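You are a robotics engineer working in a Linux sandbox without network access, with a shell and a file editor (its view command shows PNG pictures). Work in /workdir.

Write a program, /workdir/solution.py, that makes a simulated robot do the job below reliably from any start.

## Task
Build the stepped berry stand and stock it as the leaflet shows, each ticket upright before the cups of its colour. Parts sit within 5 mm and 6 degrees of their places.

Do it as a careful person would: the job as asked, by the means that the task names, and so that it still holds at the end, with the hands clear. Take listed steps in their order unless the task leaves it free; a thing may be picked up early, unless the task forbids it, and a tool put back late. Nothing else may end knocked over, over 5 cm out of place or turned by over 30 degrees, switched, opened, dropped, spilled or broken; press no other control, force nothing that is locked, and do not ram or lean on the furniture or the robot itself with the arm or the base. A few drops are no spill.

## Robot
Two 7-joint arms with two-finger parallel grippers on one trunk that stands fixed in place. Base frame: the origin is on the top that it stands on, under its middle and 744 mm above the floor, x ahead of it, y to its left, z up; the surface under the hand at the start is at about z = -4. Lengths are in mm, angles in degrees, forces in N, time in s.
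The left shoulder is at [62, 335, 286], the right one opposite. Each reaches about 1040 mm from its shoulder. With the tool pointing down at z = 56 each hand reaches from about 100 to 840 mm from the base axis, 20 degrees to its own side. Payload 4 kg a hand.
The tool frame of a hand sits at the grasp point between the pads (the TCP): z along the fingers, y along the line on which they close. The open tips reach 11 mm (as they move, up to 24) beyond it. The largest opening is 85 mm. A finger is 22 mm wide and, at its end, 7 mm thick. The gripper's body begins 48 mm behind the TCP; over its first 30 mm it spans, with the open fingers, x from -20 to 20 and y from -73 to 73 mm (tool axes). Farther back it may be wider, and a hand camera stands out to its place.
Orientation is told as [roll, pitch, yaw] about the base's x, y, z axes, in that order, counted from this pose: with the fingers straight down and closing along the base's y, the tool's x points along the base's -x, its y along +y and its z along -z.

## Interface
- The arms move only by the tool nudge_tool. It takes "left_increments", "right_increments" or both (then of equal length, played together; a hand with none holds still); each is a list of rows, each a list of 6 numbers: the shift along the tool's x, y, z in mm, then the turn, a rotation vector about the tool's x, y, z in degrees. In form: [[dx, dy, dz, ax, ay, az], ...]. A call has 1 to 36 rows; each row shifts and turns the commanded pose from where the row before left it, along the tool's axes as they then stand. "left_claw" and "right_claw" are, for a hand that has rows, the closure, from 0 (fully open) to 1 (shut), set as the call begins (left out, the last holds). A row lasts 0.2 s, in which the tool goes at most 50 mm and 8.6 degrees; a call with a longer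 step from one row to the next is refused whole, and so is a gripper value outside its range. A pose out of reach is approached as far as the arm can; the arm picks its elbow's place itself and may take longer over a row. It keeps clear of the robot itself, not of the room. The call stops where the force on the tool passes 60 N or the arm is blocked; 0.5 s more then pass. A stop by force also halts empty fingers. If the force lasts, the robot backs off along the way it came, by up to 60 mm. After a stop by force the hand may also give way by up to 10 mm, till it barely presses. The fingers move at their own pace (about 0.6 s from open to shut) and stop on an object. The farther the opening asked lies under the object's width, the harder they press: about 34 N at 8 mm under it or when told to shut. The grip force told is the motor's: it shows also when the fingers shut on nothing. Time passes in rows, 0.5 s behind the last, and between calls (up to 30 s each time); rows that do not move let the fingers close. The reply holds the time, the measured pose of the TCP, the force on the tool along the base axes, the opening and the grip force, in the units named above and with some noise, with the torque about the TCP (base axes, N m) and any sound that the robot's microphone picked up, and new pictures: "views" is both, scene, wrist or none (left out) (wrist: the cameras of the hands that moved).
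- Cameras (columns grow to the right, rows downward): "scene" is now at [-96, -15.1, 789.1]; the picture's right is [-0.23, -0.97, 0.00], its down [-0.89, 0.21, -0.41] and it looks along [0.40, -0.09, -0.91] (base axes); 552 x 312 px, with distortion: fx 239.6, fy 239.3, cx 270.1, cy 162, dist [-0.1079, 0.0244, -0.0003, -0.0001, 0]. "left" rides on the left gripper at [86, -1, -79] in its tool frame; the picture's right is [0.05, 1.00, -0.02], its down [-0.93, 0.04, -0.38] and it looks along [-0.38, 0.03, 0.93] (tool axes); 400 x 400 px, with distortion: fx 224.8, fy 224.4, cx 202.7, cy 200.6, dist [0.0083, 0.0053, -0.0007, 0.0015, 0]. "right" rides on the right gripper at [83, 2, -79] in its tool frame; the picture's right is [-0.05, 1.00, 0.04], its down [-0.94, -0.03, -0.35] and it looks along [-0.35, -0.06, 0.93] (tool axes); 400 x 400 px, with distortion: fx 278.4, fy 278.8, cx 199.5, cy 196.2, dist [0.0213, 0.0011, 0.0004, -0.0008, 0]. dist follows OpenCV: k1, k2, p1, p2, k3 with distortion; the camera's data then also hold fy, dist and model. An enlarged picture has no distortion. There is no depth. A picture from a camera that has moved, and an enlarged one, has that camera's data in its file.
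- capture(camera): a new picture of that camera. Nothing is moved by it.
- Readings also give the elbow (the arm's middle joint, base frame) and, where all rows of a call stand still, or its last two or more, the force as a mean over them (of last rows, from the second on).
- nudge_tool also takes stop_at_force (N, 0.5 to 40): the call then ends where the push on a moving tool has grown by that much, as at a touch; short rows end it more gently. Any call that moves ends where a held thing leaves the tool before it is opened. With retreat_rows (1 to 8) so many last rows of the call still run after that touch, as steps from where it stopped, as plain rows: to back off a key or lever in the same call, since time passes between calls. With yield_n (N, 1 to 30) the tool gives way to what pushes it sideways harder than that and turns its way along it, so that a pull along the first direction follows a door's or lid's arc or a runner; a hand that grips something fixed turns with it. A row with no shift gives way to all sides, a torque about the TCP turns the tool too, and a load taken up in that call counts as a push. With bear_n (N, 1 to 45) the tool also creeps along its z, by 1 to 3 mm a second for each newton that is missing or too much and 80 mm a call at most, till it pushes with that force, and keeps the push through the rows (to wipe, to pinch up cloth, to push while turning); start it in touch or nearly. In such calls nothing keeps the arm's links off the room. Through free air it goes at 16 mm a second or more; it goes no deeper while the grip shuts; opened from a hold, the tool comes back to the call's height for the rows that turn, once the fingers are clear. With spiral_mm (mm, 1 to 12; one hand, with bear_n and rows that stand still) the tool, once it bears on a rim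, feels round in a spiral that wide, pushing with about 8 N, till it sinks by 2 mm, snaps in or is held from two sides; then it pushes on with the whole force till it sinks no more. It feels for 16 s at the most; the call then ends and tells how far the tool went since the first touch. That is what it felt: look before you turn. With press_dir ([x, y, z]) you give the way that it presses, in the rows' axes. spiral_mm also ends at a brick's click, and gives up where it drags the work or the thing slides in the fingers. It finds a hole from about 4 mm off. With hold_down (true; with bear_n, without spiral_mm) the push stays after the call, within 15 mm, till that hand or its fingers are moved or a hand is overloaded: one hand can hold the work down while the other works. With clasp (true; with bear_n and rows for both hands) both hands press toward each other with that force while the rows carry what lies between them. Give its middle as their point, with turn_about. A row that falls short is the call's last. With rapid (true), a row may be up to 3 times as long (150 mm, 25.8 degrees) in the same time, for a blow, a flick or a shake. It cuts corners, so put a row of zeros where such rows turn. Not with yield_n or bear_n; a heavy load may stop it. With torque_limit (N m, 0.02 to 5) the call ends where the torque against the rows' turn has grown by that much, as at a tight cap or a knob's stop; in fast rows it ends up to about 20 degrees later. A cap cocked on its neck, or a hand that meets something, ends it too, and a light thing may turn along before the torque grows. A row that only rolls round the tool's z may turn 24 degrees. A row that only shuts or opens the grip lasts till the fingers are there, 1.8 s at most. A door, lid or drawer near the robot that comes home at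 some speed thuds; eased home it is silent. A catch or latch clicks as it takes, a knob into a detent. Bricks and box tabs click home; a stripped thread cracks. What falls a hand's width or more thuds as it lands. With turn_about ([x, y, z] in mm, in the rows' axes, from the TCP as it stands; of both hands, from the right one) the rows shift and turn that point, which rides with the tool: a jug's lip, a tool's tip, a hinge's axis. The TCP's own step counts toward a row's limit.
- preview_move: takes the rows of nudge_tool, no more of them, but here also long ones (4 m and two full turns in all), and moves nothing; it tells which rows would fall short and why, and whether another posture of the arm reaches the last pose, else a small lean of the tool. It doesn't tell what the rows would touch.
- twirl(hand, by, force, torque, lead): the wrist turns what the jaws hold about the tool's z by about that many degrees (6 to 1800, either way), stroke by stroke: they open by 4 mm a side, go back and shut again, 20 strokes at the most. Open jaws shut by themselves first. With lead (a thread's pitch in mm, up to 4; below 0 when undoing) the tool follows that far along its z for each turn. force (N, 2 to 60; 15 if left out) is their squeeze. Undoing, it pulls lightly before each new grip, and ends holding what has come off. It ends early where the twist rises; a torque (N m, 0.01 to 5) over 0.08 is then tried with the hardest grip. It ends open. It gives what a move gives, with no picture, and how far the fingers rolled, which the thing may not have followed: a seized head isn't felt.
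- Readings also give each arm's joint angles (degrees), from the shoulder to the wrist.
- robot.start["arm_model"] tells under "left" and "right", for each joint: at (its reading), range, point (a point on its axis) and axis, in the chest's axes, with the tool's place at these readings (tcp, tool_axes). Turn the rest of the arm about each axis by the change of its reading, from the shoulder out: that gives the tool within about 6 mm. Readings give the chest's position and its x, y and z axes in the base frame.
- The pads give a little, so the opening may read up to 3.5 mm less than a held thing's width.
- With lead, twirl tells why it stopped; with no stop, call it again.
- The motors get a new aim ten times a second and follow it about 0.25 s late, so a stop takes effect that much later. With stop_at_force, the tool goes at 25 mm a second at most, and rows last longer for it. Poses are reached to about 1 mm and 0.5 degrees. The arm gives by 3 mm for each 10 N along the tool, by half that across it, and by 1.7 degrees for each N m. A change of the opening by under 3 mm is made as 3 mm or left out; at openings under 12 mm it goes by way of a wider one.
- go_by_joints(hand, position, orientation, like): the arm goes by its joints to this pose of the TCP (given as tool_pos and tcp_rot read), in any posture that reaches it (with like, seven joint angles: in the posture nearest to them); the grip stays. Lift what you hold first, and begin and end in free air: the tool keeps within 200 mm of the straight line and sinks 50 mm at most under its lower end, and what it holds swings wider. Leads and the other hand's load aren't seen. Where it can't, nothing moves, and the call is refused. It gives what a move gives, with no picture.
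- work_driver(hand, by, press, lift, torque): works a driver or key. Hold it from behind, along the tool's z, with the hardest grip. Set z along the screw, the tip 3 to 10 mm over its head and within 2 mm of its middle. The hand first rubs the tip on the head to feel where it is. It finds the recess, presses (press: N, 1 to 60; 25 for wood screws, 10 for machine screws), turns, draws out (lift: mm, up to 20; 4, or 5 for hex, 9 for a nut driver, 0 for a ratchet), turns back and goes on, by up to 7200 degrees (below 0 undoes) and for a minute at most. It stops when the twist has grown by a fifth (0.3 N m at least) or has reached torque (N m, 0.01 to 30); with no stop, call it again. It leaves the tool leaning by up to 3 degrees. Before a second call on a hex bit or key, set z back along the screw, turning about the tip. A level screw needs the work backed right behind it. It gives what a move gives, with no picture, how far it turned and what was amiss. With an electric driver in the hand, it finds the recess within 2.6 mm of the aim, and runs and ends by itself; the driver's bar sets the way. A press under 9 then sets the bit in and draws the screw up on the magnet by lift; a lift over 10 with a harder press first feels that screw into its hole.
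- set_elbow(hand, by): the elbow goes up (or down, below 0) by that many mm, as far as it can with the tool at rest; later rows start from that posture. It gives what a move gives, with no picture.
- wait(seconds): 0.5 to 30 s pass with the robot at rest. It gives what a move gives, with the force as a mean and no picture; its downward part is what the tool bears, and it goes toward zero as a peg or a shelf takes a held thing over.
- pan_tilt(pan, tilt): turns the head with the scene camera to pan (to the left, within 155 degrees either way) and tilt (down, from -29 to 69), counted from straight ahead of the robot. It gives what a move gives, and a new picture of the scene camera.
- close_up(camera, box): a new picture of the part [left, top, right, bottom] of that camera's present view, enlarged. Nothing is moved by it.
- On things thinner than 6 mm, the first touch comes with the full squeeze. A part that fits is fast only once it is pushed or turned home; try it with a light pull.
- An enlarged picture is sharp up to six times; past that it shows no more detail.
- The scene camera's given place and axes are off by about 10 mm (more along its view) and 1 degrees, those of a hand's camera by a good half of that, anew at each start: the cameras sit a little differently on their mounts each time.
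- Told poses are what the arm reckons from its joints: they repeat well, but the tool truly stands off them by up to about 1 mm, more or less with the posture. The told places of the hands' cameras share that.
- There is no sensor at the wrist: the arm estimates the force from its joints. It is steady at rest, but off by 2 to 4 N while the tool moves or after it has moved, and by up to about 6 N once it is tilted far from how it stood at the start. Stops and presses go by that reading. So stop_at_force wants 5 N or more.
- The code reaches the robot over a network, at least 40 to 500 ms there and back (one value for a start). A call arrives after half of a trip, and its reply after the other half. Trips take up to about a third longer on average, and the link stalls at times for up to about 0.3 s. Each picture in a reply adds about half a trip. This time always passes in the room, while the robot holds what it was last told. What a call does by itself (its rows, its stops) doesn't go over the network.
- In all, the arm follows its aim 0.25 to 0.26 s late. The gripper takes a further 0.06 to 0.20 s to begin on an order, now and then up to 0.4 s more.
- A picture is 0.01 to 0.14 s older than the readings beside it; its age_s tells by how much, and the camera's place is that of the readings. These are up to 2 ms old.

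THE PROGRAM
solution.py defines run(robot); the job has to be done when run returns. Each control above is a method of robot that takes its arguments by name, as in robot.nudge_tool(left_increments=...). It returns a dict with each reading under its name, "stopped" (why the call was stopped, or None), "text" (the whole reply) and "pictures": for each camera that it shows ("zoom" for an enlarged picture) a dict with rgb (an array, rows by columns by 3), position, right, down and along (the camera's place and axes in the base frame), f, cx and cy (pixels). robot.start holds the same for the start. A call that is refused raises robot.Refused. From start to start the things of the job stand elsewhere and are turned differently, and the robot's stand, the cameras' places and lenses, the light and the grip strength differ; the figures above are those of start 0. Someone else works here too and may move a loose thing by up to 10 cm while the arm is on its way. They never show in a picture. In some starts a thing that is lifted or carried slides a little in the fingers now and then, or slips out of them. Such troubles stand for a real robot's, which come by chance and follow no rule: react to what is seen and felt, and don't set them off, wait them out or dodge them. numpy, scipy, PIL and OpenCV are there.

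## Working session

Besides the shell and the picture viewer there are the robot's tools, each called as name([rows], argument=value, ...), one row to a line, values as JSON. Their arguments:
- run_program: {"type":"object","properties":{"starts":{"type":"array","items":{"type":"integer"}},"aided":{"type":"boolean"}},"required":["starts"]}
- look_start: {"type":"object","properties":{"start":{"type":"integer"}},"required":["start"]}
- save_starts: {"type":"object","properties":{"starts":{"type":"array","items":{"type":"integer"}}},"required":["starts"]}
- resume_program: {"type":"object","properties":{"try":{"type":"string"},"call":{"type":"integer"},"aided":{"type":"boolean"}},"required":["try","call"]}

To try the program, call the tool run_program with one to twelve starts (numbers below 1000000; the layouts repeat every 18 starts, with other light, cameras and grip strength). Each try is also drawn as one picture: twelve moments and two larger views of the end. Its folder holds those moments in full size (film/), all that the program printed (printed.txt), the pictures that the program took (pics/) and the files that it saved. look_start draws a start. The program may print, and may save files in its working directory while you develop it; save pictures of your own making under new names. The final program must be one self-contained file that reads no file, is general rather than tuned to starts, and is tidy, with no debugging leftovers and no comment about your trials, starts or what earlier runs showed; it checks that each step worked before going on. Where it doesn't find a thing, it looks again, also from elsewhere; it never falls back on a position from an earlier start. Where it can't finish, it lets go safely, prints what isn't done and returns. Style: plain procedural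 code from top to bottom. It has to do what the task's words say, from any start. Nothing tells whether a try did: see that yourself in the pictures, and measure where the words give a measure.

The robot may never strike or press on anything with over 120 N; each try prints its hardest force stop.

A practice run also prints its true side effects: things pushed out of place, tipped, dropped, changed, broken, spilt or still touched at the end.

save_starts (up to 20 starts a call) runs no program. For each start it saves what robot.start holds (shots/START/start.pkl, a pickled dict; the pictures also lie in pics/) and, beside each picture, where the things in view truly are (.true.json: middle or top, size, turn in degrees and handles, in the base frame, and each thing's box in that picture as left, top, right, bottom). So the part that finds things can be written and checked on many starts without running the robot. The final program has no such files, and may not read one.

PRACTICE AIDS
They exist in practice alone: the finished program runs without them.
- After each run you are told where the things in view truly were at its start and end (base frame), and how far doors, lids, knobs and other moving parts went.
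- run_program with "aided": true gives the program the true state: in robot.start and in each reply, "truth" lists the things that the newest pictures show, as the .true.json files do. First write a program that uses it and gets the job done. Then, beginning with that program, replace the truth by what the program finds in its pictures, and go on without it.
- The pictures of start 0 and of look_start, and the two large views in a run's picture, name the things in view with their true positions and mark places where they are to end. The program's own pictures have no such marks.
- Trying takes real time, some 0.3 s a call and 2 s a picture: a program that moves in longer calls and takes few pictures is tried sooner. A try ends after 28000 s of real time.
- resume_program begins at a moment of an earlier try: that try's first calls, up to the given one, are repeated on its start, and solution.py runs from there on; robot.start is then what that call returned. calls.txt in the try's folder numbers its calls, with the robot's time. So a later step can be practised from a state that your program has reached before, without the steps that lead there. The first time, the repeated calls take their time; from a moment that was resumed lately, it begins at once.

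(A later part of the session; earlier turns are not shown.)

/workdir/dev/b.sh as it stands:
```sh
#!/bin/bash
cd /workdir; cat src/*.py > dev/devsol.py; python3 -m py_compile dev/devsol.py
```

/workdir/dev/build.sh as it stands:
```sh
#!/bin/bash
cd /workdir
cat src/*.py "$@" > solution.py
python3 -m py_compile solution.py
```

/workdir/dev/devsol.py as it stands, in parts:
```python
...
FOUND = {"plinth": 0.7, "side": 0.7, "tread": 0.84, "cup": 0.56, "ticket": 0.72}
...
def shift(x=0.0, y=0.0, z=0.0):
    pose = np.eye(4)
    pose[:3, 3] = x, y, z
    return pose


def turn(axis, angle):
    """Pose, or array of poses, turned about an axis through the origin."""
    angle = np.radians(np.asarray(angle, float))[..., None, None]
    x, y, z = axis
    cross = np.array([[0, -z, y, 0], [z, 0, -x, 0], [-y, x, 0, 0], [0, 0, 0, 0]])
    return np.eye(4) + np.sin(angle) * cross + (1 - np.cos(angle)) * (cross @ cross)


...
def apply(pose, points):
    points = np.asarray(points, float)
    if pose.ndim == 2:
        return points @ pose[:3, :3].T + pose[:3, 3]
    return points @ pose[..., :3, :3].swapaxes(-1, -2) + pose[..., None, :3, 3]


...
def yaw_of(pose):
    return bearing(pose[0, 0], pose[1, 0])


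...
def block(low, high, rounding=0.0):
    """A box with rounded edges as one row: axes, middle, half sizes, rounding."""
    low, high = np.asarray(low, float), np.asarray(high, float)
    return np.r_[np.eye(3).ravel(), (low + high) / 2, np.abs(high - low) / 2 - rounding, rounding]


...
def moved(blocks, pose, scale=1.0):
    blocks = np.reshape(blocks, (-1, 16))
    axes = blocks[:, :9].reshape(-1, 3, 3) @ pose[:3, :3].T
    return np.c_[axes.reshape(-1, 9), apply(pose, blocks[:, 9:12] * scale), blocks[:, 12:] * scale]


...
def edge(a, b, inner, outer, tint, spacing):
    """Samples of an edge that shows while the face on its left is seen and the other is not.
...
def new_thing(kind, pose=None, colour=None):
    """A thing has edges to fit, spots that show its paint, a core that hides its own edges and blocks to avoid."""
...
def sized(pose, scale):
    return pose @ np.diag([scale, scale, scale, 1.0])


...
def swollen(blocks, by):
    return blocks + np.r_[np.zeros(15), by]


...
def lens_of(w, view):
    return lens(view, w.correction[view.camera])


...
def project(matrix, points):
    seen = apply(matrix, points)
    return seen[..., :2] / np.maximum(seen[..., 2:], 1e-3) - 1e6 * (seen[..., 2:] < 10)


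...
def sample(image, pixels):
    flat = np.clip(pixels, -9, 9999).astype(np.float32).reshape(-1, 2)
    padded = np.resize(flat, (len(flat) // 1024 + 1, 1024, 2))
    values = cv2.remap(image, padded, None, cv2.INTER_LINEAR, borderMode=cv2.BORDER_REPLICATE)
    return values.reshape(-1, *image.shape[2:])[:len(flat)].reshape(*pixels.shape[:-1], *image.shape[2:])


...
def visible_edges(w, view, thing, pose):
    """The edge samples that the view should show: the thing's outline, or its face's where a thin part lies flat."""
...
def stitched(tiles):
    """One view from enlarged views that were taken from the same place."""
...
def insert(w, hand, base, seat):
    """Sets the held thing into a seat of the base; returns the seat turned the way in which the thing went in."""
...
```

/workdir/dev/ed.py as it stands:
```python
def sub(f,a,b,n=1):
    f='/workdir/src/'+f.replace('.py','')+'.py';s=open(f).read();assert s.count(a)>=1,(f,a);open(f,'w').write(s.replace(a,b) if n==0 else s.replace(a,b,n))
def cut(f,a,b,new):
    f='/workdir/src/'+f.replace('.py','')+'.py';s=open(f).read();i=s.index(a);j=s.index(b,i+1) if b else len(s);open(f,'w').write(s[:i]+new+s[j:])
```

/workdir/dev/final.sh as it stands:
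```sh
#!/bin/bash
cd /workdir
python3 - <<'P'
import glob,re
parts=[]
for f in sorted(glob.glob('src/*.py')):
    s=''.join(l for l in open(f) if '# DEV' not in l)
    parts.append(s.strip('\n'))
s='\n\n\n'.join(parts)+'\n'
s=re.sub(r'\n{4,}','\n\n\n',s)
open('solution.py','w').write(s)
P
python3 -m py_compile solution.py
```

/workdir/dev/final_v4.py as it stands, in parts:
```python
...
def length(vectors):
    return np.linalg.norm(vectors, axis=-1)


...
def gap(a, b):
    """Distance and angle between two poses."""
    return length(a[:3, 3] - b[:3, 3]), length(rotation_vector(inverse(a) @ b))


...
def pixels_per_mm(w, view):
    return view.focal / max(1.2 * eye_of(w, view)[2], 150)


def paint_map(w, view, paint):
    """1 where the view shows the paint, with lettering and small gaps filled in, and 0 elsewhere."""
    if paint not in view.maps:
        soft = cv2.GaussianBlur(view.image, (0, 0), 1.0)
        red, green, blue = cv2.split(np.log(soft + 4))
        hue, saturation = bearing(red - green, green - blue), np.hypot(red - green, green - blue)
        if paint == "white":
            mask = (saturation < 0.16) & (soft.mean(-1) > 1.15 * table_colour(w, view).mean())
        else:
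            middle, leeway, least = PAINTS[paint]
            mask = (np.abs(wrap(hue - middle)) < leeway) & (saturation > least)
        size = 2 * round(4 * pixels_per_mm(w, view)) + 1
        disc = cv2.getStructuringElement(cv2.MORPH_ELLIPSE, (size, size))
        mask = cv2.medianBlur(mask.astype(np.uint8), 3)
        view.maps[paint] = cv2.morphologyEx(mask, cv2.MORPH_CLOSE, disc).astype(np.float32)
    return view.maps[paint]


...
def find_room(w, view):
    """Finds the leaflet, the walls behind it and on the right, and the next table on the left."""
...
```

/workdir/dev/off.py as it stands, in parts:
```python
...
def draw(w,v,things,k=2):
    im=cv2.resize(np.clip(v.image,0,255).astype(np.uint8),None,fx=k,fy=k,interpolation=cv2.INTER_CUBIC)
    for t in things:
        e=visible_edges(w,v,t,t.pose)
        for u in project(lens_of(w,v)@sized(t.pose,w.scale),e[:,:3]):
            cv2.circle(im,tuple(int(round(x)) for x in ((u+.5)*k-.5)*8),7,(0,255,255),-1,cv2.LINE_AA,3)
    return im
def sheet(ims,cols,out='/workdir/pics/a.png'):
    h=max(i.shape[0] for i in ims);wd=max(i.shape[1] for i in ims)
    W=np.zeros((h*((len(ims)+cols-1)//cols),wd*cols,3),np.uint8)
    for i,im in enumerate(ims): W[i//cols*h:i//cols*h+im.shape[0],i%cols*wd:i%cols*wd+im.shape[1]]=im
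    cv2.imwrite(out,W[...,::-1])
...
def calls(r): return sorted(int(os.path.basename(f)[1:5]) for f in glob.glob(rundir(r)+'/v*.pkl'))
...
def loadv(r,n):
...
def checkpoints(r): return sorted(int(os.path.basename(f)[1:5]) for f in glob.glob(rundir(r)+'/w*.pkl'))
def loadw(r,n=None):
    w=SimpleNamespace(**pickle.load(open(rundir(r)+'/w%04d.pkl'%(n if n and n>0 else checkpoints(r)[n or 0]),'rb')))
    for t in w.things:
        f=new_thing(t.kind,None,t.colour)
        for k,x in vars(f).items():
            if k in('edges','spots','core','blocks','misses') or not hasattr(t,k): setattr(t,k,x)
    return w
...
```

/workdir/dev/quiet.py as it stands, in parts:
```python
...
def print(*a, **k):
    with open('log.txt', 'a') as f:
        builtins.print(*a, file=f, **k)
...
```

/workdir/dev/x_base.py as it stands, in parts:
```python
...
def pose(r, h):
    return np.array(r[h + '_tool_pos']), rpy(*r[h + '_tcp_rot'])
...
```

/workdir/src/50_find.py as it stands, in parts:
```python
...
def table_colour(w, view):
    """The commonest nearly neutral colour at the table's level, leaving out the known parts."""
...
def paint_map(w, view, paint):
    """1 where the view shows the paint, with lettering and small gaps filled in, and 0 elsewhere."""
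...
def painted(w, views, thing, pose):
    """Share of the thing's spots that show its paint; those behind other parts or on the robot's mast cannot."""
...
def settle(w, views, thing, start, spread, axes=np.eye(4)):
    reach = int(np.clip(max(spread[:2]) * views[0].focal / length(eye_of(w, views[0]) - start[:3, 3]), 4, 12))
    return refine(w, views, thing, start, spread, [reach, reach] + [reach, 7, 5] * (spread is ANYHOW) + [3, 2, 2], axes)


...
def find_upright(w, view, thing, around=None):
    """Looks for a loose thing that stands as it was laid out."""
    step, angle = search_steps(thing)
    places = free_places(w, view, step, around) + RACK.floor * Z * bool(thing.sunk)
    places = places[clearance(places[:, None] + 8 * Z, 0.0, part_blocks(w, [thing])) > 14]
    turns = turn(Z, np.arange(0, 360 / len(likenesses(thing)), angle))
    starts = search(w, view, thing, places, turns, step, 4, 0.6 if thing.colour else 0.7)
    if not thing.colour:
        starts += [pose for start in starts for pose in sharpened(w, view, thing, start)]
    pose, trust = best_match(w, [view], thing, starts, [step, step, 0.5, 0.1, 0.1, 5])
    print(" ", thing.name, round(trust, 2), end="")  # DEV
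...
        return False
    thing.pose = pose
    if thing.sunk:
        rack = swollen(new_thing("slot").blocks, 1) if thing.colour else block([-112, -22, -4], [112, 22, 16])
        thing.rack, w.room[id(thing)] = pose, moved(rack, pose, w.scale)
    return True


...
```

View /workdir/pics/a.png

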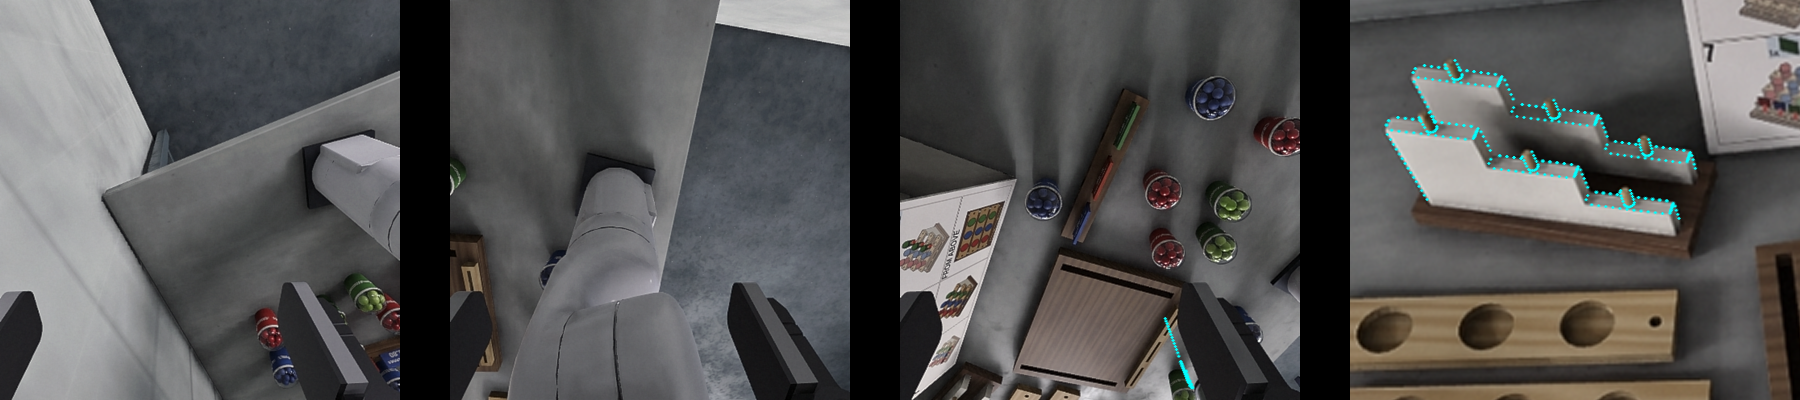

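```bash
cd /workdir && python3 - <<'E'
import sys; sys.path.insert(0,'dev')
from ed import *
sub('50_find','''    print(" ", thing.name, round(trust, 2), end="")  # DEV
    if trust > FOUND[thing.kind]:
        thing.pose = pose
        if thing.sunk:
            rack = swollen(new_thing("slot").blocks, 1) if thing.colour else block([-112, -22, -4], [112, 22, 16])
            thing.rack, w.room[id(thing)] = pose, moved(rack, pose, w.scale)
    return trust > FOUND[thing.kind]
''','''    print(" ", thing.name, round(trust, 2), end="")  # DEV
    # A board that is mostly out of sight would match any straight edge.
    if trust <= FOUND[thing.kind] or not thing.colour and len(visible_edges(w, view, thing, pose)) < 90:
        return False
    thing.pose = pose
    if thing.sunk:
        rack = swollen(new_thing("slot").blocks, 1) if thing.colour else block([-112, -22, -4], [112, 22, 16])
        thing.rack, w.room[id(thing)] = pose, moved(rack, pose, w.scale)
    return True
''')
E
dev/b.sh; cat > /tmp/n.py <<'E'
import sys; sys.path.insert(0,'/workdir/dev')
from off import *
r='079_start54004'
for n in [n for n in calls(r) if 72<n<checkpoints(r)[0]]:
    w=loadw(r,checkpoints(r)[0]); sides=[t for t in w.things if t.kind=='side']; u=loadv(r,n)[1]
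    for t in sides: t.pose=None
    for t in sides:
        if not find_upright(w,u,t): break
    print(' ',n,[(np.r_[t.pose[:2,3],yaw_of(t.pose)].round().tolist(),len(visible_edges(w,u,t,t.pose))) for t in sides if t.pose is not None])
seen=set()
for d in sorted(glob.glob('runs/*/'))[::-1]:
    r=os.path.basename(d[:-1]); s=int(r.split('start')[-1])%18
    if s in seen or not calls(r) or int(r[:3])<35 or not checkpoints(r): continue
    vs=[loadv(r,n) for n in calls(r)[:9]]
    if len(vs)<9 or any(v.camera!='scene' for _,v in vs): continue
    seen.add(s); w=loadw(r,checkpoints(r)[0]); v=stitched([v for _,v in vs])
    print(s,[len(visible_edges(w,v,t,t.pose)) for t in w.things if not t.colour],end='; ')
E
python3 /tmp/n.py
```

```text
  side 0.3  77 []
  side 0.89  side 0.31  80 [([487.0, 298.0, 81.0], 222)]
  side 0.85  side 0.35  83 [([487.0, 298.0, 81.0], 201)]
  side 0.11  86 []
  side 0.94  side 0.3  89 [([487.0, 298.0, 81.0], 194)]
  side 0.82  side 0.42  92 [([487.0, 298.0, 81.0], 153)]
  side 0.41  95 []
  side 0.35  100 []
  side 0.31  105 []
  side 0.26  110 []
  side 0.23  113 []
  side 0.33  117 []
  side 0.29  120 []
  side 0.9  123 []
7 [363, 214, 214, 172, 202, 199]; 4 [344, 214, 214, 214, 205, 208]; 16 [366, 214, 214, 214, 198, 207]; 13 [366, 214, 206, 212, 199, 202]; 5 [366, 214, 209, 212, 199, 205]; 9 [366, 214, 207, 16, 195, 204]; 3 [349, 214, 212, 214, 208, 200]; 17 [349, 214, 214, 100, 196, 204]; 12 [366, 214, 214, 30, 193, 203]; 11 [366, 206, 214, 214, 199, 197]; 6 [366, 214, 214, 38, 202, 208]; 2 [366, 214, 179, 214, 198, 207]; 14 [364, 214, 214, 50, 202, 198]; 10 [366, 214, 214, 212, 205, 211]; 1 [349, 212, 214, 214, 209, 216]; 0 [349, 214, 214, 202, 202, 208]; 
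```

```bash
cd /workdir && cat > /tmp/n.py <<'E'
import sys; sys.path.insert(0,'/workdir/dev')
from off import *
r='079_start54004'; ims=[]; ms=[]
for n in (80,83,89,92):
    w=loadw(r,checkpoints(r)[0]); sides=[t for t in w.things if t.kind=='side']; u=loadv(r,n)[1]; t=sides[1]
    t.pose=shift(538.5,290,-4.9)@turn(Z,81); p,s=settle(w,[u],t,t.pose,[7,7,.5,.1,.1,5])
    c=sample(cv2.GaussianBlur(u.image,(0,0),1),project(lens_of(w,u),apply(sized(p,w.scale),t.spots)))
    print(n,round(s,2),round(painted(w,[u],t,p),2),c.mean(1)/table_colour(w,u).mean())
    ims.append(draw(w,u,[],1)); ms.append((paint_map(w,u,'white')[...,None]*np.ones(3)*255).astype(np.uint8))
sheet(ims+ms,4)
E
python3 /tmp/n.py
```

```text
80 0.91 0.52 [1.22 1.04 0.94 0.89 1.2  1.   0.82 0.77 1.42 1.34 1.37 1.43]
83 0.94 0.44 [1.04 0.87 0.92 1.06 1.08 0.85 0.69 1.33 1.32 1.26 1.28 1.33]
89 0.93 0.73 [1.43 1.21 1.14 1.51 1.42 1.19 0.95 1.06 1.63 1.52 1.59 1.67]
92 0.86 0.62 [1.25 1.15 1.12 1.1  1.22 1.08 0.84 1.44 1.5  1.42 1.45 1.56]
```

View /workdir/pics/a.png

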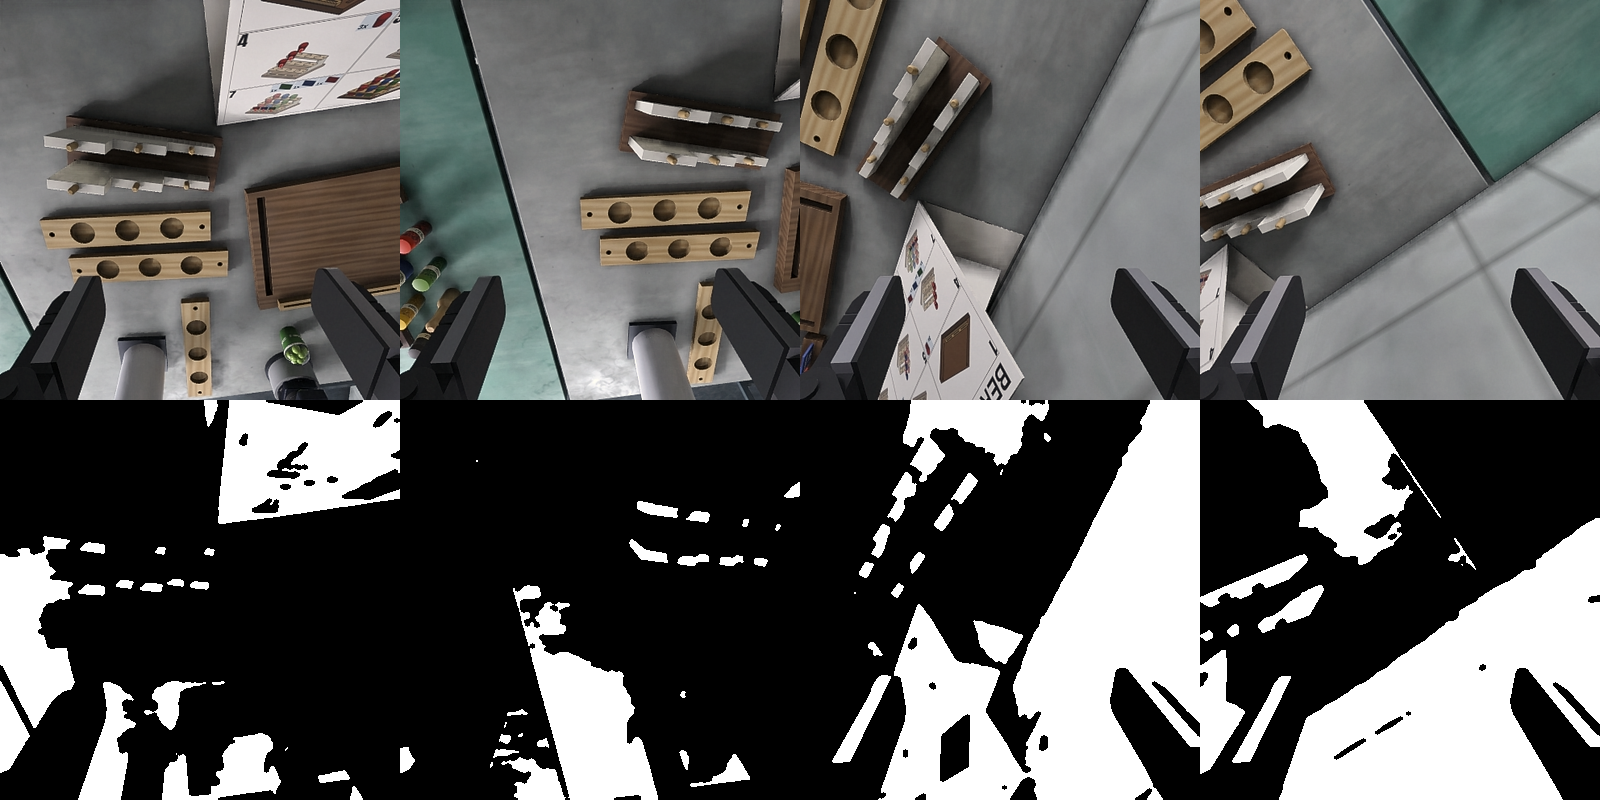

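```bash
cd /workdir && python3 - <<'E'
import sys; sys.path.insert(0,'dev')
from ed import *
sub('50_find','''            mask = (saturation < 0.16) & (soft.mean(-1) > 1.15 * table_colour(w, view).mean())
''','''            nearby = np.exp(cv2.GaussianBlur(green, (0, 0), 25 * pixels_per_mm(w, view))) - 4  # dimmer in the shade
            mask = (saturation < 0.16) & (soft.mean(-1) > np.minimum(1.15 * table_colour(w, view).mean(), 1.25 * nearby))
''')
E
dev/b.sh; python3 /tmp/n.py | cut -c1-14; cat > /tmp/o.py <<'E'
import sys; sys.path.insert(0,'/workdir/dev')
from off import *
r='079_start54004'
for n in [n for n in calls(r) if 72<n<checkpoints(r)[0]]:
    w=loadw(r,checkpoints(r)[0]); sides=[t for t in w.things if t.kind=='side']; u=loadv(r,n)[1]
    for t in sides: t.pose=None
    for t in sides:
        if not find_upright(w,u,t): break
    print(' ',n,[(np.r_[t.pose[:2,3],yaw_of(t.pose)].round().tolist(),len(visible_edges(w,u,t,t.pose))) for t in sides if t.pose is not None])
E
python3 /tmp/o.py
cat > /tmp/l.py <<'E'
import sys; sys.path.insert(0,'/workdir/dev')
from off import *
import final_v4 as O
S.print=lambda *a,**k:None
seen=set(); tot=np.zeros(3,int)
for d in sorted(glob.glob('runs/*/'))[::-1]:
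    r=os.path.basename(d[:-1]); s=r.split('start')[-1]
    if s in seen or not calls(r) or int(r[:3])<35 or not checkpoints(r): continue
    vs=[loadv(r,n) for n in calls(r)[:9]]
    if len(vs)<9 or any(v.camera!='scene' for _,v in vs) or (vs[0][0].balance['scene']!=1).any(): continue
    seen.add(s)
    if len(seen)%2!=int(sys.argv[1]): continue
    w=loadw(r,checkpoints(r)[0]); v=stitched([v for _,v in vs]); v.image=(v.image*w.balance['scene']).astype(np.float32); v.maps={}
    sides=[t for t in w.things if t.kind=='side']; true=[t.pose for t in sides]; res=np.zeros(3,int)
    if s=='54004': true[1]=shift(538.5,290,-4.9)@turn(Z,81)
    t0=time.process_time()
    for t in sides: t.pose=None
    for t in sides:
        find_upright(w,v,t); res[1 if t.pose is None else 0 if min(max(gap(t.pose,p)) for p in true)<5 else 2]+=1
    t1=time.process_time(); tot+=res; L=w.leaflet
    for t in w.things[1:]: t.pose=None
    find_room(w,v)
    print(s,res.tolist(),'leaflet %.1f'%length(L[:3,3]-w.leaflet[:3,3]),'%.0f+%.0fs'%(t1-t0,time.process_time()-t1),end='; ',flush=True)
print('right, missed, wrong',tot.tolist())
E
export OMP_NUM_THREADS=1 OPENBLAS_NUM_THREADS=1; timeout 480 python3 /tmp/l.py 0 > /tmp/l0 & timeout 480 python3 /tmp/l.py 1 > /tmp/l1; wait; cat /tmp/l0 /tmp/l1
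```

```text
80 0.91 0.98 [
83 0.94 0.85 [
89 0.93 0.98 [
92 0.86 0.88 [
  side 0.3  77 []
  side 0.91  side 0.89  80 [([538.0, 290.0, 81.0], 205), ([487.0, 298.0, 81.0], 222)]
  side 0.94  side 0.85  83 [([538.0, 291.0, 81.0], 197), ([487.0, 298.0, 81.0], 201)]
  side 0.28  86 []
  side 0.94  side 0.93  89 [([487.0, 298.0, 81.0], 194), ([538.0, 290.0, 81.0], 194)]
  side 0.86  side 0.82  92 [([538.0, 290.0, 81.0], 181), ([487.0, 298.0, 81.0], 153)]
  side 0.41  95 []
  side 0.34  100 []
  side 0.31  105 []
  side 0.26  110 []
  side 0.21  113 []
  side 0.62  117 []
  side 0.29  120 []
  side 0.9  123 []
54004 [2, 0, 0] leaflet 0.0 5+6s; 3004 [2, 0, 0] leaflet 0.0 5+6s; 2003 [2, 0, 0] leaflet 0.0 7+7s; 2007 [2, 0, 0] leaflet 0.0 6+8s; 125 [2, 0, 0] leaflet 0.0 4+4s; 120 [2, 0, 0] leaflet 0.0 7+9s; 117 [2, 0, 0] leaflet 0.0 7+8s; 114 [2, 0, 0] leaflet 0.0 4+6s; 104 [2, 0, 0] leaflet 0.0 5+8s; 102 [2, 0, 0] leaflet 0.0 9+8s; 100 [2, 0, 0] leaflet 0.0 5+5s; 81 [2, 0, 0] leaflet 0.0 6+8s; 78 [2, 0, 0] leaflet 0.0 7+10s; 73 [2, 0, 0] leaflet 0.0 5+8s; 72 [2, 0, 0] leaflet 0.0 3+6s; right, missed, wrong [30, 0, 0]
54007 [2, 0, 0] leaflet 0.0 5+6s; 36007 [2, 0, 0] leaflet 0.0 5+5s; 3001 [2, 0, 0] leaflet 0.0 7+5s; 123457 [2, 0, 0] leaflet 0.0 5+3s; 1011 [2, 0, 0] leaflet 0.0 3+5s; 124 [2, 0, 0] leaflet 0.0 5+7s; 119 [2, 0, 0] leaflet 0.0 6+8s; 115 [2, 0, 0] leaflet 0.0 3+3s; 110 [2, 0, 0] leaflet 0.0 3+6s; 103 [2, 0, 0] leaflet 0.0 8+7s; 101 [2, 0, 0] leaflet 0.0 5+8s; 82 [2, 0, 0] leaflet 0.0 5+7s; 79 [2, 0, 0] leaflet 0.0 4+7s; 75 [2, 0, 0] leaflet 0.0 3+7s; 74 [2, 0, 0] leaflet 0.0 5+7s; right, missed, wrong [30, 0, 0]
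```

```bash
cd /workdir && python3 - <<'E'
import sys; sys.path.insert(0,'dev')
from ed import *
sub('50_find','''            mask = (saturation < 0.16) & (soft.mean(-1) > np.minimum(1.15 * table_colour(w, view).mean(), 1.25 * nearby))
''','''            least = np.minimum(1.15 * table_colour(w, view).mean(), 1.25 * nearby)
            mask = (saturation < 0.16) & (soft.mean(-1) > least)
''')
E
dev/final.sh; awk 'length>120' solution.py; cp solution.py dev/final_v5.py; dev/b.sh; dev/build.sh dev/quiet.py
```

```text
(no output)
```

run_program(starts=[54004,54007,54010,36009])

```text
start 54004: the program ran to its end; ended at 3970 s after 2786 calls; force stops 0; side effects: none; picture: runs/081_start54004/film.png
truly, at the start (base frame, mm): grooved plinth middle [350.0, -39.0, 9.0], turned -80.0 degrees; stepped side middle [487.0, 297.0, 57.0], turned 81.0 degrees; stepped side middle [538.0, 289.0, 57.0], turned 81.0 degrees; cup tread middle [72.0, 213.0, -2.0], turned -178.0 degrees; cup tread middle [304.0, 300.0, -2.0], turned -89.0 degrees; cup tread middle [382.0, 333.0, -2.0], turned -88.0 degrees; cranberry cup middle [360.0, -263.0, 26.0], turned 150.0 degrees; cranberry cup middle [428.0, -342.0, 26.0], turned -64.0 degrees; cranberry cup middle [331.0, -486.0, 26.0], turned 69.0 degrees; cranberry ticket middle [509.0, -314.0, 16.0], turned -83.0 degrees; blueberry cup middle [448.0, -473.0, 26.0], turned -64.0 degrees; blueberry cup middle [122.0, -191.0, 26.0], turned -145.0 degrees; blueberry cup middle [565.0, -249.0, 26.0], turned -153.0 degrees; blueberry ticket middle [499.0, -238.0, 17.0], turned -83.0 degrees; gooseberry cup middle [111.0, 14.0, 26.0], turned -54.0 degrees; gooseberry cup middle [330.0, -375.0, 26.0],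 turned -143.0 degrees
truly, at the end (base frame, mm): grooved plinth middle [350.0, -39.0, 9.0], turned -81.0 degrees; stepped side middle [340.0, 91.0, 57.0], turned 9.0 degrees; stepped side middle [383.0, -165.0, 57.0], turned 9.0 degrees; cup tread middle [429.0, -26.0, 108.0], turned -80.0 degrees; cup tread middle [294.0, -49.0, 41.0], turned -80.0 degrees; cup tread middle [362.0, -37.0, 75.0], turned -81.0 degrees; cranberry cup middle [348.0, 39.0, 107.0], turned -109.0 degrees; cranberry cup middle [416.0, 51.0, 140.0], turned -113.0 degrees; cranberry cup middle [281.0, 28.0, 73.0], turned -122.0 degrees; cranberry ticket middle [225.0, 19.0, 35.0], turned -81.0 degrees; blueberry cup middle [294.0, -48.0, 73.0], turned -63.0 degrees; blueberry cup middle [429.0, -27.0, 140.0], turned -117.0 degrees; blueberry cup middle [361.0, -37.0, 107.0], turned -148.0 degrees; blueberry ticket middle [239.0, -58.0, 35.0], turned 99.0 degrees; gooseberry cup middle [306.0, -124.0, 73.0], turned 175.0 degrees; gooseberry cup middle [374.0, -113.0, 107.0], turned -22.0 degrees

start 54007: the program ran to its end; ended at 1746 s after 1233 calls; force stops 0; side effects: none; picture: runs/081_start54007/film.png
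truly, at the start (base frame, mm): grooved plinth middle [368.0, -36.0, 8.0], turned -97.0 degrees; stepped side middle [560.0, 278.0, 58.0], turned 63.0 degrees; stepped side middle [608.0, 254.0, 58.0], turned 63.0 degrees; cup tread middle [201.0, 293.0, -3.0], turned 81.0 degrees; cup tread middle [319.0, 358.0, -3.0], turned -102.0 degrees; cup tread middle [445.0, 294.0, -3.0], turned -105.0 degrees; cranberry cup middle [177.0, -87.0, 26.0], turned 75.0 degrees; cranberry cup middle [353.0, -294.0, 26.0], turned -91.0 degrees; cranberry cup middle [265.0, -329.0, 26.0], turned 169.0 degrees; cranberry ticket middle [439.0, -354.0, 16.0], turned -98.0 degrees; blueberry cup middle [531.0, -306.0, 26.0], turned 112.0 degrees; blueberry cup middle [609.0, -430.0, 26.0], turned 5.0 degrees; blueberry cup middle [174.0, -217.0, 26.0], turned 99.0 degrees; blueberry ticket middle [427.0, -433.0, 16.0], turned 82.0 degrees; gooseberry cup middle [147.0, 110.0, 26.0], turned -50.0 degrees; gooseberry cup middle [154.0, -368.0, 26.0], turned 163.0 degrees
truly, at the end (base frame, mm): grooved plinth middle [368.0, -36.0, 8.0], turned -97.0 degrees; stepped side middle [397.0, 94.0, 58.0], turned -7.0 degrees; stepped side middle [362.0, -170.0, 58.0], turned -7.0 degrees; cup tread middle [449.0, -48.0, 110.0], turned 82.0 degrees; cup tread middle [309.0, -28.0, 41.0], turned 82.0 degrees; cup tread middle [380.0, -38.0, 76.0], turned -98.0 degrees; cranberry cup middle [390.0, 41.0, 109.0], turned 60.0 degrees; cranberry cup middle [321.0, 49.0, 74.0], turned 41.0 degrees; cranberry cup middle [460.0, 31.0, 143.0], turned -147.0 degrees; cranberry ticket middle [263.0, 58.0, 35.0], turned -97.0 degrees; blueberry cup middle [379.0, -38.0, 109.0], turned -179.0 degrees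; blueberry cup middle [450.0, -48.0, 143.0], turned -33.0 degrees; blueberry cup middle [309.0, -29.0, 74.0], turned -30.0 degrees; blueberry ticket middle [251.0, -22.0, 35.0], turned 83.0 degrees; gooseberry cup middle [299.0, -108.0, 74.0], turned -135.0 degrees; gooseberry cup middle [441.0, -125.0, 143.0], turned -115.0 degrees

start 54010: the program ran to its end; ended at 2245 s after 1290 calls; force stops 0; side effects: none; picture: runs/081_start54010/film.png
truly, at the start (base frame, mm): grooved plinth middle [374.0, -105.0, 16.0], turned -78.0 degrees; stepped side middle [456.0, 248.0, 64.0], turned 101.0 degrees; stepped side middle [507.0, 258.0, 64.0], turned 101.0 degrees; cup tread middle [115.0, 92.0, 5.0], turned 121.0 degrees; cup tread middle [234.0, 224.0, 5.0], turned -82.0 degrees; cup tread middle [367.0, 239.0, 5.0], turned -68.0 degrees; cranberry cup middle [451.0, -568.0, 33.0], turned -15.0 degrees; cranberry cup middle [518.0, -462.0, 33.0], turned 169.0 degrees; cranberry cup middle [606.0, -226.0, 33.0], turned 162.0 degrees; cranberry ticket middle [589.0, -383.0, 23.0], turned -79.0 degrees; blueberry cup middle [195.0, -328.0, 33.0], turned 38.0 degrees; blueberry cup middle [171.0, -253.0, 33.0], turned 73.0 degrees; blueberry cup middle [350.0, -455.0, 33.0], turned -50.0 degrees; blueberry ticket middle [574.0, -308.0, 23.0], turned 101.0 degrees; gooseberry cup middle [370.0, -334.0, 33.0], turned 168.0 degrees; gooseberry cup middle [481.0, -286.0, 33.0], turned 135.0 degrees
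truly, at the end (base frame, mm): grooved plinth middle [375.0, -105.0, 16.0], turned -78.0 degrees; stepped side middle [413.0, -228.0, 64.0], turned 12.0 degrees; stepped side middle [360.0, 22.0, 64.0], turned 12.0 degrees; cup tread middle [453.0, -88.0, 114.0], turned 102.0 degrees; cup tread middle [320.0, -116.0, 48.0], turned -78.0 degrees; cup tread middle [387.0, -102.0, 81.0], turned -78.0 degrees; cranberry cup middle [371.0, -28.0, 112.0], turned 16.0 degrees; cranberry cup middle [304.0, -42.0, 79.0], turned -139.0 degrees; cranberry cup middle [437.0, -15.0, 145.0], turned -138.0 degrees; cranberry ticket middle [250.0, -53.0, 42.0], turned -78.0 degrees; blueberry cup middle [453.0, -88.0, 145.0], turned -91.0 degrees; blueberry cup middle [387.0, -103.0, 112.0], turned -113.0 degrees; blueberry cup middle [319.0, -117.0, 79.0], turned -36.0 degrees; blueberry ticket middle [265.0, -129.0, 42.0], turned 102.0 degrees; gooseberry cup middle [403.0, -178.0, 112.0], turned -81.0 degrees; gooseberry cup middle [469.0, -164.0, 145.0], turned 147.0 degrees

start 36009: the program ran to its end; ended at 2650 s after 1463 calls; force stops 0; side effects: none; picture: runs/081_start36009/film.png
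truly, at the start (base frame, mm): grooved plinth middle [294.0, 150.0, 14.0], turned -90.0 degrees; stepped side middle [496.0, 464.0, 61.0], turned 102.0 degrees; stepped side middle [545.0, 474.0, 61.0], turned 102.0 degrees; cup tread middle [118.0, 518.0, 4.0], turned -139.0 degrees; cup tread middle [286.0, 525.0, 4.0], turned -93.0 degrees; cup tread middle [387.0, 523.0, 4.0], turned -99.0 degrees; cranberry cup middle [123.0, 87.0, 30.0], turned -117.0 degrees; cranberry cup middle [217.0, -112.0, 30.0], turned -162.0 degrees; cranberry cup middle [567.0, -165.0, 30.0], turned -98.0 degrees; cranberry ticket middle [416.0, -132.0, 21.0], turned -91.0 degrees; blueberry cup middle [307.0, -75.0, 30.0], turned -162.0 degrees; blueberry cup middle [530.0, -277.0, 30.0], turned -33.0 degrees; blueberry cup middle [212.0, -281.0, 30.0], turned -98.0 degrees; blueberry ticket middle [417.0, -58.0, 21.0], turned 89.0 degrees; gooseberry cup middle [247.0, -216.0, 30.0], turned -10.0 degrees; gooseberry cup middle [524.0, -39.0, 30.0], turned -6.0 degrees
truly, at the end (base frame, mm): grooved plinth middle [294.0, 150.0, 14.0], turned -90.0 degrees; stepped side middle [304.0, 25.0, 61.0], turned 0.0 degrees; stepped side middle [306.0, 274.0, 61.0], turned 0.0 degrees; cup tread middle [371.0, 149.0, 109.0], turned 89.0 degrees; cup tread middle [305.0, 149.0, 77.0], turned -90.0 degrees; cup tread middle [239.0, 150.0, 45.0], turned 90.0 degrees; cranberry cup middle [305.0, 223.0, 108.0], turned -149.0 degrees; cranberry cup middle [371.0, 223.0, 140.0], turned -147.0 degrees; cranberry cup middle [239.0, 224.0, 76.0], turned -165.0 degrees; cranberry ticket middle [186.0, 225.0, 39.0], turned -91.0 degrees; blueberry cup middle [305.0, 150.0, 108.0], turned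 50.0 degrees; blueberry cup middle [240.0, 151.0, 76.0], turned 133.0 degrees; blueberry cup middle [371.0, 148.0, 140.0], turned -169.0 degrees; blueberry ticket middle [185.0, 151.0, 40.0], turned 90.0 degrees; gooseberry cup middle [303.0, 76.0, 108.0], turned -151.0 degrees; gooseberry cup middle [370.0, 76.0, 140.0], turned 122.0 degrees
```

```bash
cd /workdir && cp dev/final_v4.py solution.py; python3 dev/wedge.py 081
```

```text
36009 70 |r 3.3:p10,g3.1,X24 2.9:p11,g4.3,X23 |r 2.4:p12,g6.3,X15 1.7:p9,g4.9,f3.2,h2.0,OK |r 1.5:p8,g4.5,f2.5,h1.7,OK |l 1.6:p6,g3.0,f0.8,h0.6,OK |r 1.8:p6,g3.3,f1.0,h0.8,weak0 2.1:p9,g3.7,f2.0,h2.1,OK |r 2.1:p8,g5.0,f3.5,h2.2,OK |l 2.1:p8,g5.1,f2.9,h1.9,OK |r 2.2:p11,g5.4,X17 1.6:p10,g5.8,f4.9,h2.6,OK |r 1.2:p3,g0.9,f0.0,none 1.6:p5,g1.3,f0.3,h0.2,weak0 |l 1.9:p8,g3.9,f3.3,h1.4,OK |l 2.0:p10,g5.8,f3.7,h2.6,OK
54004 61 |r 3.3:p10,g2.5,X24 2.9:p10,g2.2,X24 |r |r 2.5:p10,g5.5,f3.7,h2.1,OK |l 2.2:p11,g5.5,X19 1.7:p11,g4.7,X20 |r 1.2:p4,g2.1,f0.9,h0.7,weak0 1.6:p11,g5.8,X13 |l 1.2:p0,g0.9,f0.1,none 1.6:p11,g5.5,X14 |l 1.2:p9,g4.8,f3.1,h1.2,OK |l 1.2:p7,g3.5,f1.4,h0.5,weak0 1.4:p8,g3.5,f1.5,h0.8,weak0 |r 1.6:p11,g5.3,X19 1.2:p8,g4.5,f3.7,h1.5,OK |l 1.2:p7,g4.0,f1.6,h0.7,weak0 1.4:p7,g3.2,f0.7,h0.6,weak0 |l 1.6:p12,g6.0,X14 1.2:p2,g1.2,f0.0,none |r 1.6:p9,g4.7,f2.7,h1.1,OK |r 1.4:p5,g2.9,f0.8,h0.6,weak0 1.7:p9,g4.4,f2.8,h1.5,OK |l 1.7:p11,g4.5,X17 1.2:p6,g2.9,f0.9,h0.7,weak0 |l 1.4:p6,g2.7,f0.7,h0.7,weak0 1.7:p11,g5.3,X12 |r 1.2:p6,g2.9,f0.7,h0.6,weak0 1.5:p4,g2.4,f1.0,h0.9,OK |l 1.7:p11,g4.6,X20 1.2:p7,g3.8,f2.0,h1.6,OK |l 1.4:p10,g5.1,f2.8,h1.5,OK |l 1.2:p5,g1.9,f0.1,none 1.5:p9,g4.1,f2.6,h1.3,OK
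54007 69 |r 3.3:p11,g4.9,X19 2.8:p10,g4.6,f2.9,h2.0,OK |r 2.5:p10,g7.0,f6.0,h3.2,OK |l 2.0:p8,g4.4,f2.7,h1.1,OK |l 2.0:p4,g2.4,f1.0,h0.4,weak0 2.6:p8,g4.4,f3.4,h2.3,OK |l 2.7:p11,g5.9,X18 2.3:p10,g5.7,f3.5,h1.9,OK |r 2.0:p10,g5.0,f3.5,h1.3,OK |l 1.7:p6,g3.2,f1.6,h1.9,OK |l 2.0:p6,g3.4,f2.5,h0.8,OK |r32 2.3:p9,g5.4,f4.0,h2.9,OK
54010 64 |r 3.3:p11,g4.4,X23 2.8:p10,g7.5,f6.4,h5.4,OK |r 2.1:p10,g7.8,f5.4,h3.9,OK |r 1.8:p8,g7.0,f3.9,h3.0,OK |r 1.8:p7,g5.9,f4.4,h3.4,OK |l 2.0:p9,g5.9,f4.4,h3.7,OK |l 1.8:p6,g5.4,f3.4,h2.9,OK |l 2.2:p8,g7.8,f5.7,h4.3,OK |l 1.9:p9,g6.8,f5.2,h3.6,OK |r 1.8:p10,g7.1,f5.6,h4.7,OK
```

```bash
cd /workdir && cp -r src dev/src_v5 2>/dev/null; cp dev/final_v5.py solution.py && wc -l solution.py && grep -n -E "DEV|pickle|open\(|truth|savez|imwrite" solution.py | head; python3 -m py_compile solution.py && echo ok; grep -n "print(" solution.py | head -30; ls runs | tail -5
```

```text
2343 solution.py
ok
1231:            print(f"One view is left out: {trouble}.")
1246:            print(f"One view of the plinth is left out: {trouble}.")
1364:            print(f"Looking again: {trouble}.")
1734:def imprint(w, view, cup):
1912:    grasp.imprint = imprint(w, view, cup)
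2153:        print(f"On raising the {hand} hand: {trouble}.")
2242:                print(f"The {thing.name} has left its seat.")
2318:            print(f"Trying again: {trouble}.")
2331:                print(f"On freeing the {hand} hand: {trouble}.")
2338:        print("Not done: nothing has been built, because the table could not be surveyed.")
2340:        print("The stand is built and stocked.")
2343:        print("Not done:", ", ".join(name for name, _ in open_steps(w)) or "the last look at the stand")
080_start54007
081_start36009
081_start54004
081_start54007
081_start54010
```

```bash
cd /workdir && cat /tmp/m2.py | head -60; cat dev/ends.py
```

```text
import sys; sys.path.insert(0,'/workdir')
import numpy as np
from solution import PLINTH as P, SIDE as S, TREAD as T, CUP, TICKET
# plinth; 2 sides; 3 treads; 3 red cups; red ticket; 3 blue cups; blue ticket; 2 green cups   (x y z yaw)
D={36007:"368 -36 8 -97;364 -170 58 -7;396 94 58 -7;451 -47 110 83;380 -37 76 -97;310 -28 41 83;390 42 109;319 50 74;461 33 143;261 58 35 -97;380 -38 109;450 -46 143;310 -28 74;252 -22 35 83;300 -107 74;441 -125 143",
54000:"285 -54 13 79;297 72 60 169;250 -176 60 169;208 -40 109 -101;274 -52 77 -100;339 -64 44 -101;259 -126 108;324 -137 75;193 -114 140;380 -148 38 -101;208 -41 140;273 -52 108;338 -63 75;394 -74 38 -101;352 10 75;222 34 140",
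54001:"324 -140 7 13;436 -105 51 103;207 -156 51 103;307 -69 96 -167;321 -130 66 -167;335 -191 36 13;267 -206 65;253 -146 95;239 -85 125;277 -256 31 -167;307 -69 125;335 -191 65;321 -130 95;345 -241 31 13;402 -175 65;389 -114 95",
54002:"351 -73 7 -94;353 -198 54 -4;371 50 54 -5;428 -78 102 86;362 -73 70 -94;296 -69 38 -94;367 1 101;301 5 69;433 -5 133;248 10 32 85;428 -78 133;362 -74 101;296 -68 69;241 -65 32 86;290 -143 69;357 -148 101",
54003:"305 -251 14 178;172 -257 63 -92;437 -269 63 -92;301 -334 115 -3;304 -264 81 -3;307 -193 46 -2;383 -267 113;379 -338 147;387 -195 79;388 -138 40 178;308 -192 79;301 -335 147;305 -264 113;310 -134 40 178;225 -260 113;229 -189 79",
54004:"350 -39 9 -81;340 91 57 9;383 -165 57 9;430 -25 108 -81;294 -49 41 -80;361 -36 75 -80;348 39 107;416 52 140;282 28 73;226 19 35 -80;361 -37 107;430 -24 140;295 -48 73;237 -58 35 99;442 -100 140;307 -124 73",
54005:"353 -22 16 -77;338 93 59 13;388 -133 59 13;423 -7 104 -78;302 -33 44 -77;363 -20 74 -77;348 47 103;288 34 73;408 60 133;238 23 39 -77;363 -20 103;423 -7 133;302 -34 73;254 -45 39 103;438 -74 133;318 -102 73",
54009:"295 150 14 -90;306 25 61 0;306 274 61 0;372 150 109 90;306 150 77 90;240 150 45 90;305 224 108;371 224 140;240 224 76;185 224 39 -90;306 150 108;240 151 76;372 150 140;187 151 40 90;371 75 140;307 76 108",
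54010:"375 -105 16 -78;413 -228 64 12;360 22 64 12;453 -89 114 102;320 -117 48 -78;386 -103 81 -78;437 -14 145;305 -42 79;371 -29 112;250 -53 42 -78;454 -89 145;386 -103 112;319 -117 79;265 -129 42 102;403 -178 112;470 -163 145",
54012:"334 50 10 -105;377 166 56 -15;313 -72 56 -15;345 47 72 75;282 64 41 -105;408 30 104 75;364 119 103;425 101 134;300 135 71;249 148 35 75;408 30 134;283 64 71;345 47 103;230 78 35 -105;326 -25 103;263 -7 71",
54013:"399 -40 11 -89;413 -159 55 1;407 80 55 1;474 -39 102 -88;410 -39 71 91;346 -41 40 -88;344 30 70;408 32 101;471 34 132;293 30 35 91;410 -40 101;346 -41 70;474 -39 132;294 -43 35 91;475 -110 132;348 -112 70"}
rows=[(P.groove_y+(i-1)*S.run,P.groove_floor+S.low+i*S.rise) for i in range(3)]
z0=P.rail_top/2
cup=lambda c:[(c*T.pitch,y,z+T.pocket_floor+CUP.height/2-z0) for y,z in rows]
tk=lambda c:[(c*P.pitch,P.rail_y,P.slot_floor+TICKET.height/2-z0)]
seats=2*[[(i*P.groove_x,P.groove_y,P.groove_floor+(S.low+2*S.rise+S.peg_height)/2-z0) for i in(-1,1)]]+3*[[(0,y,z+T.height/2-z0) for y,z in rows]]+3*[cup(-1)]+[tk(-1)]+3*[cup(0)]+[tk(0)]+2*[cup(1)]
for k,s in D.items():
    v=[list(map(float,x.split())) for x in s.split(';')]; a=np.radians(v[0][3]); R=np.array([[np.cos(a),np.sin(a),0],[-np.sin(a),np.cos(a),0],[0,0,1]])
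    loc=[R@(np.array(x[:3])-v[0][:3]) for x in v[1:]]; sc=np.linalg.norm(loc[0]-loc[1])/2/P.groove_x
    e=[np.linalg.norm(np.array(st)*sc-l,axis=1).min() for l,st in zip(loc,seats)]
    ang=[abs((x[3]-v[0][3]-90+180)%360-180) if i<2 else abs((x[3]-v[0][3]+90)%180-90) for i,x in enumerate(v[1:]) if len(x)>3]
    print(k,'scale %.3f worst %.1f mm, %d deg'%(sc,max(e),max(ang)))
import sys,glob,cv2,os,json,numpy as np
def zs(r): return sorted(glob.glob(r+'/pics/*_zoom.png'),key=lambda f:int(os.path.basename(f).split('_')[0]))
runs=sorted(glob.glob('runs/%s_*'%sys.argv[1]))
ims=[]
for r in runs:
    for f in (zs(r)[-3],zs(r)[-2]) if len(sys.argv)<3 else [zs(r)[-int(k)] for k in sys.argv[2:]]:
        im=cv2.imread(f); im=cv2.resize(im,(330,330),interpolation=cv2.INTER_AREA); im=(255*(im/255)**0.75).astype(np.uint8)
        cv2.putText(im,r.split("start")[1],(2,14),0,.5,(0,255,255)); ims.append(im)
while len(ims)%6: ims.append(ims[0]*0)
cv2.imwrite('pics/a.png',np.vstack([np.hstack(ims[i:i+6]) for i in range(0,len(ims),6)]))
```

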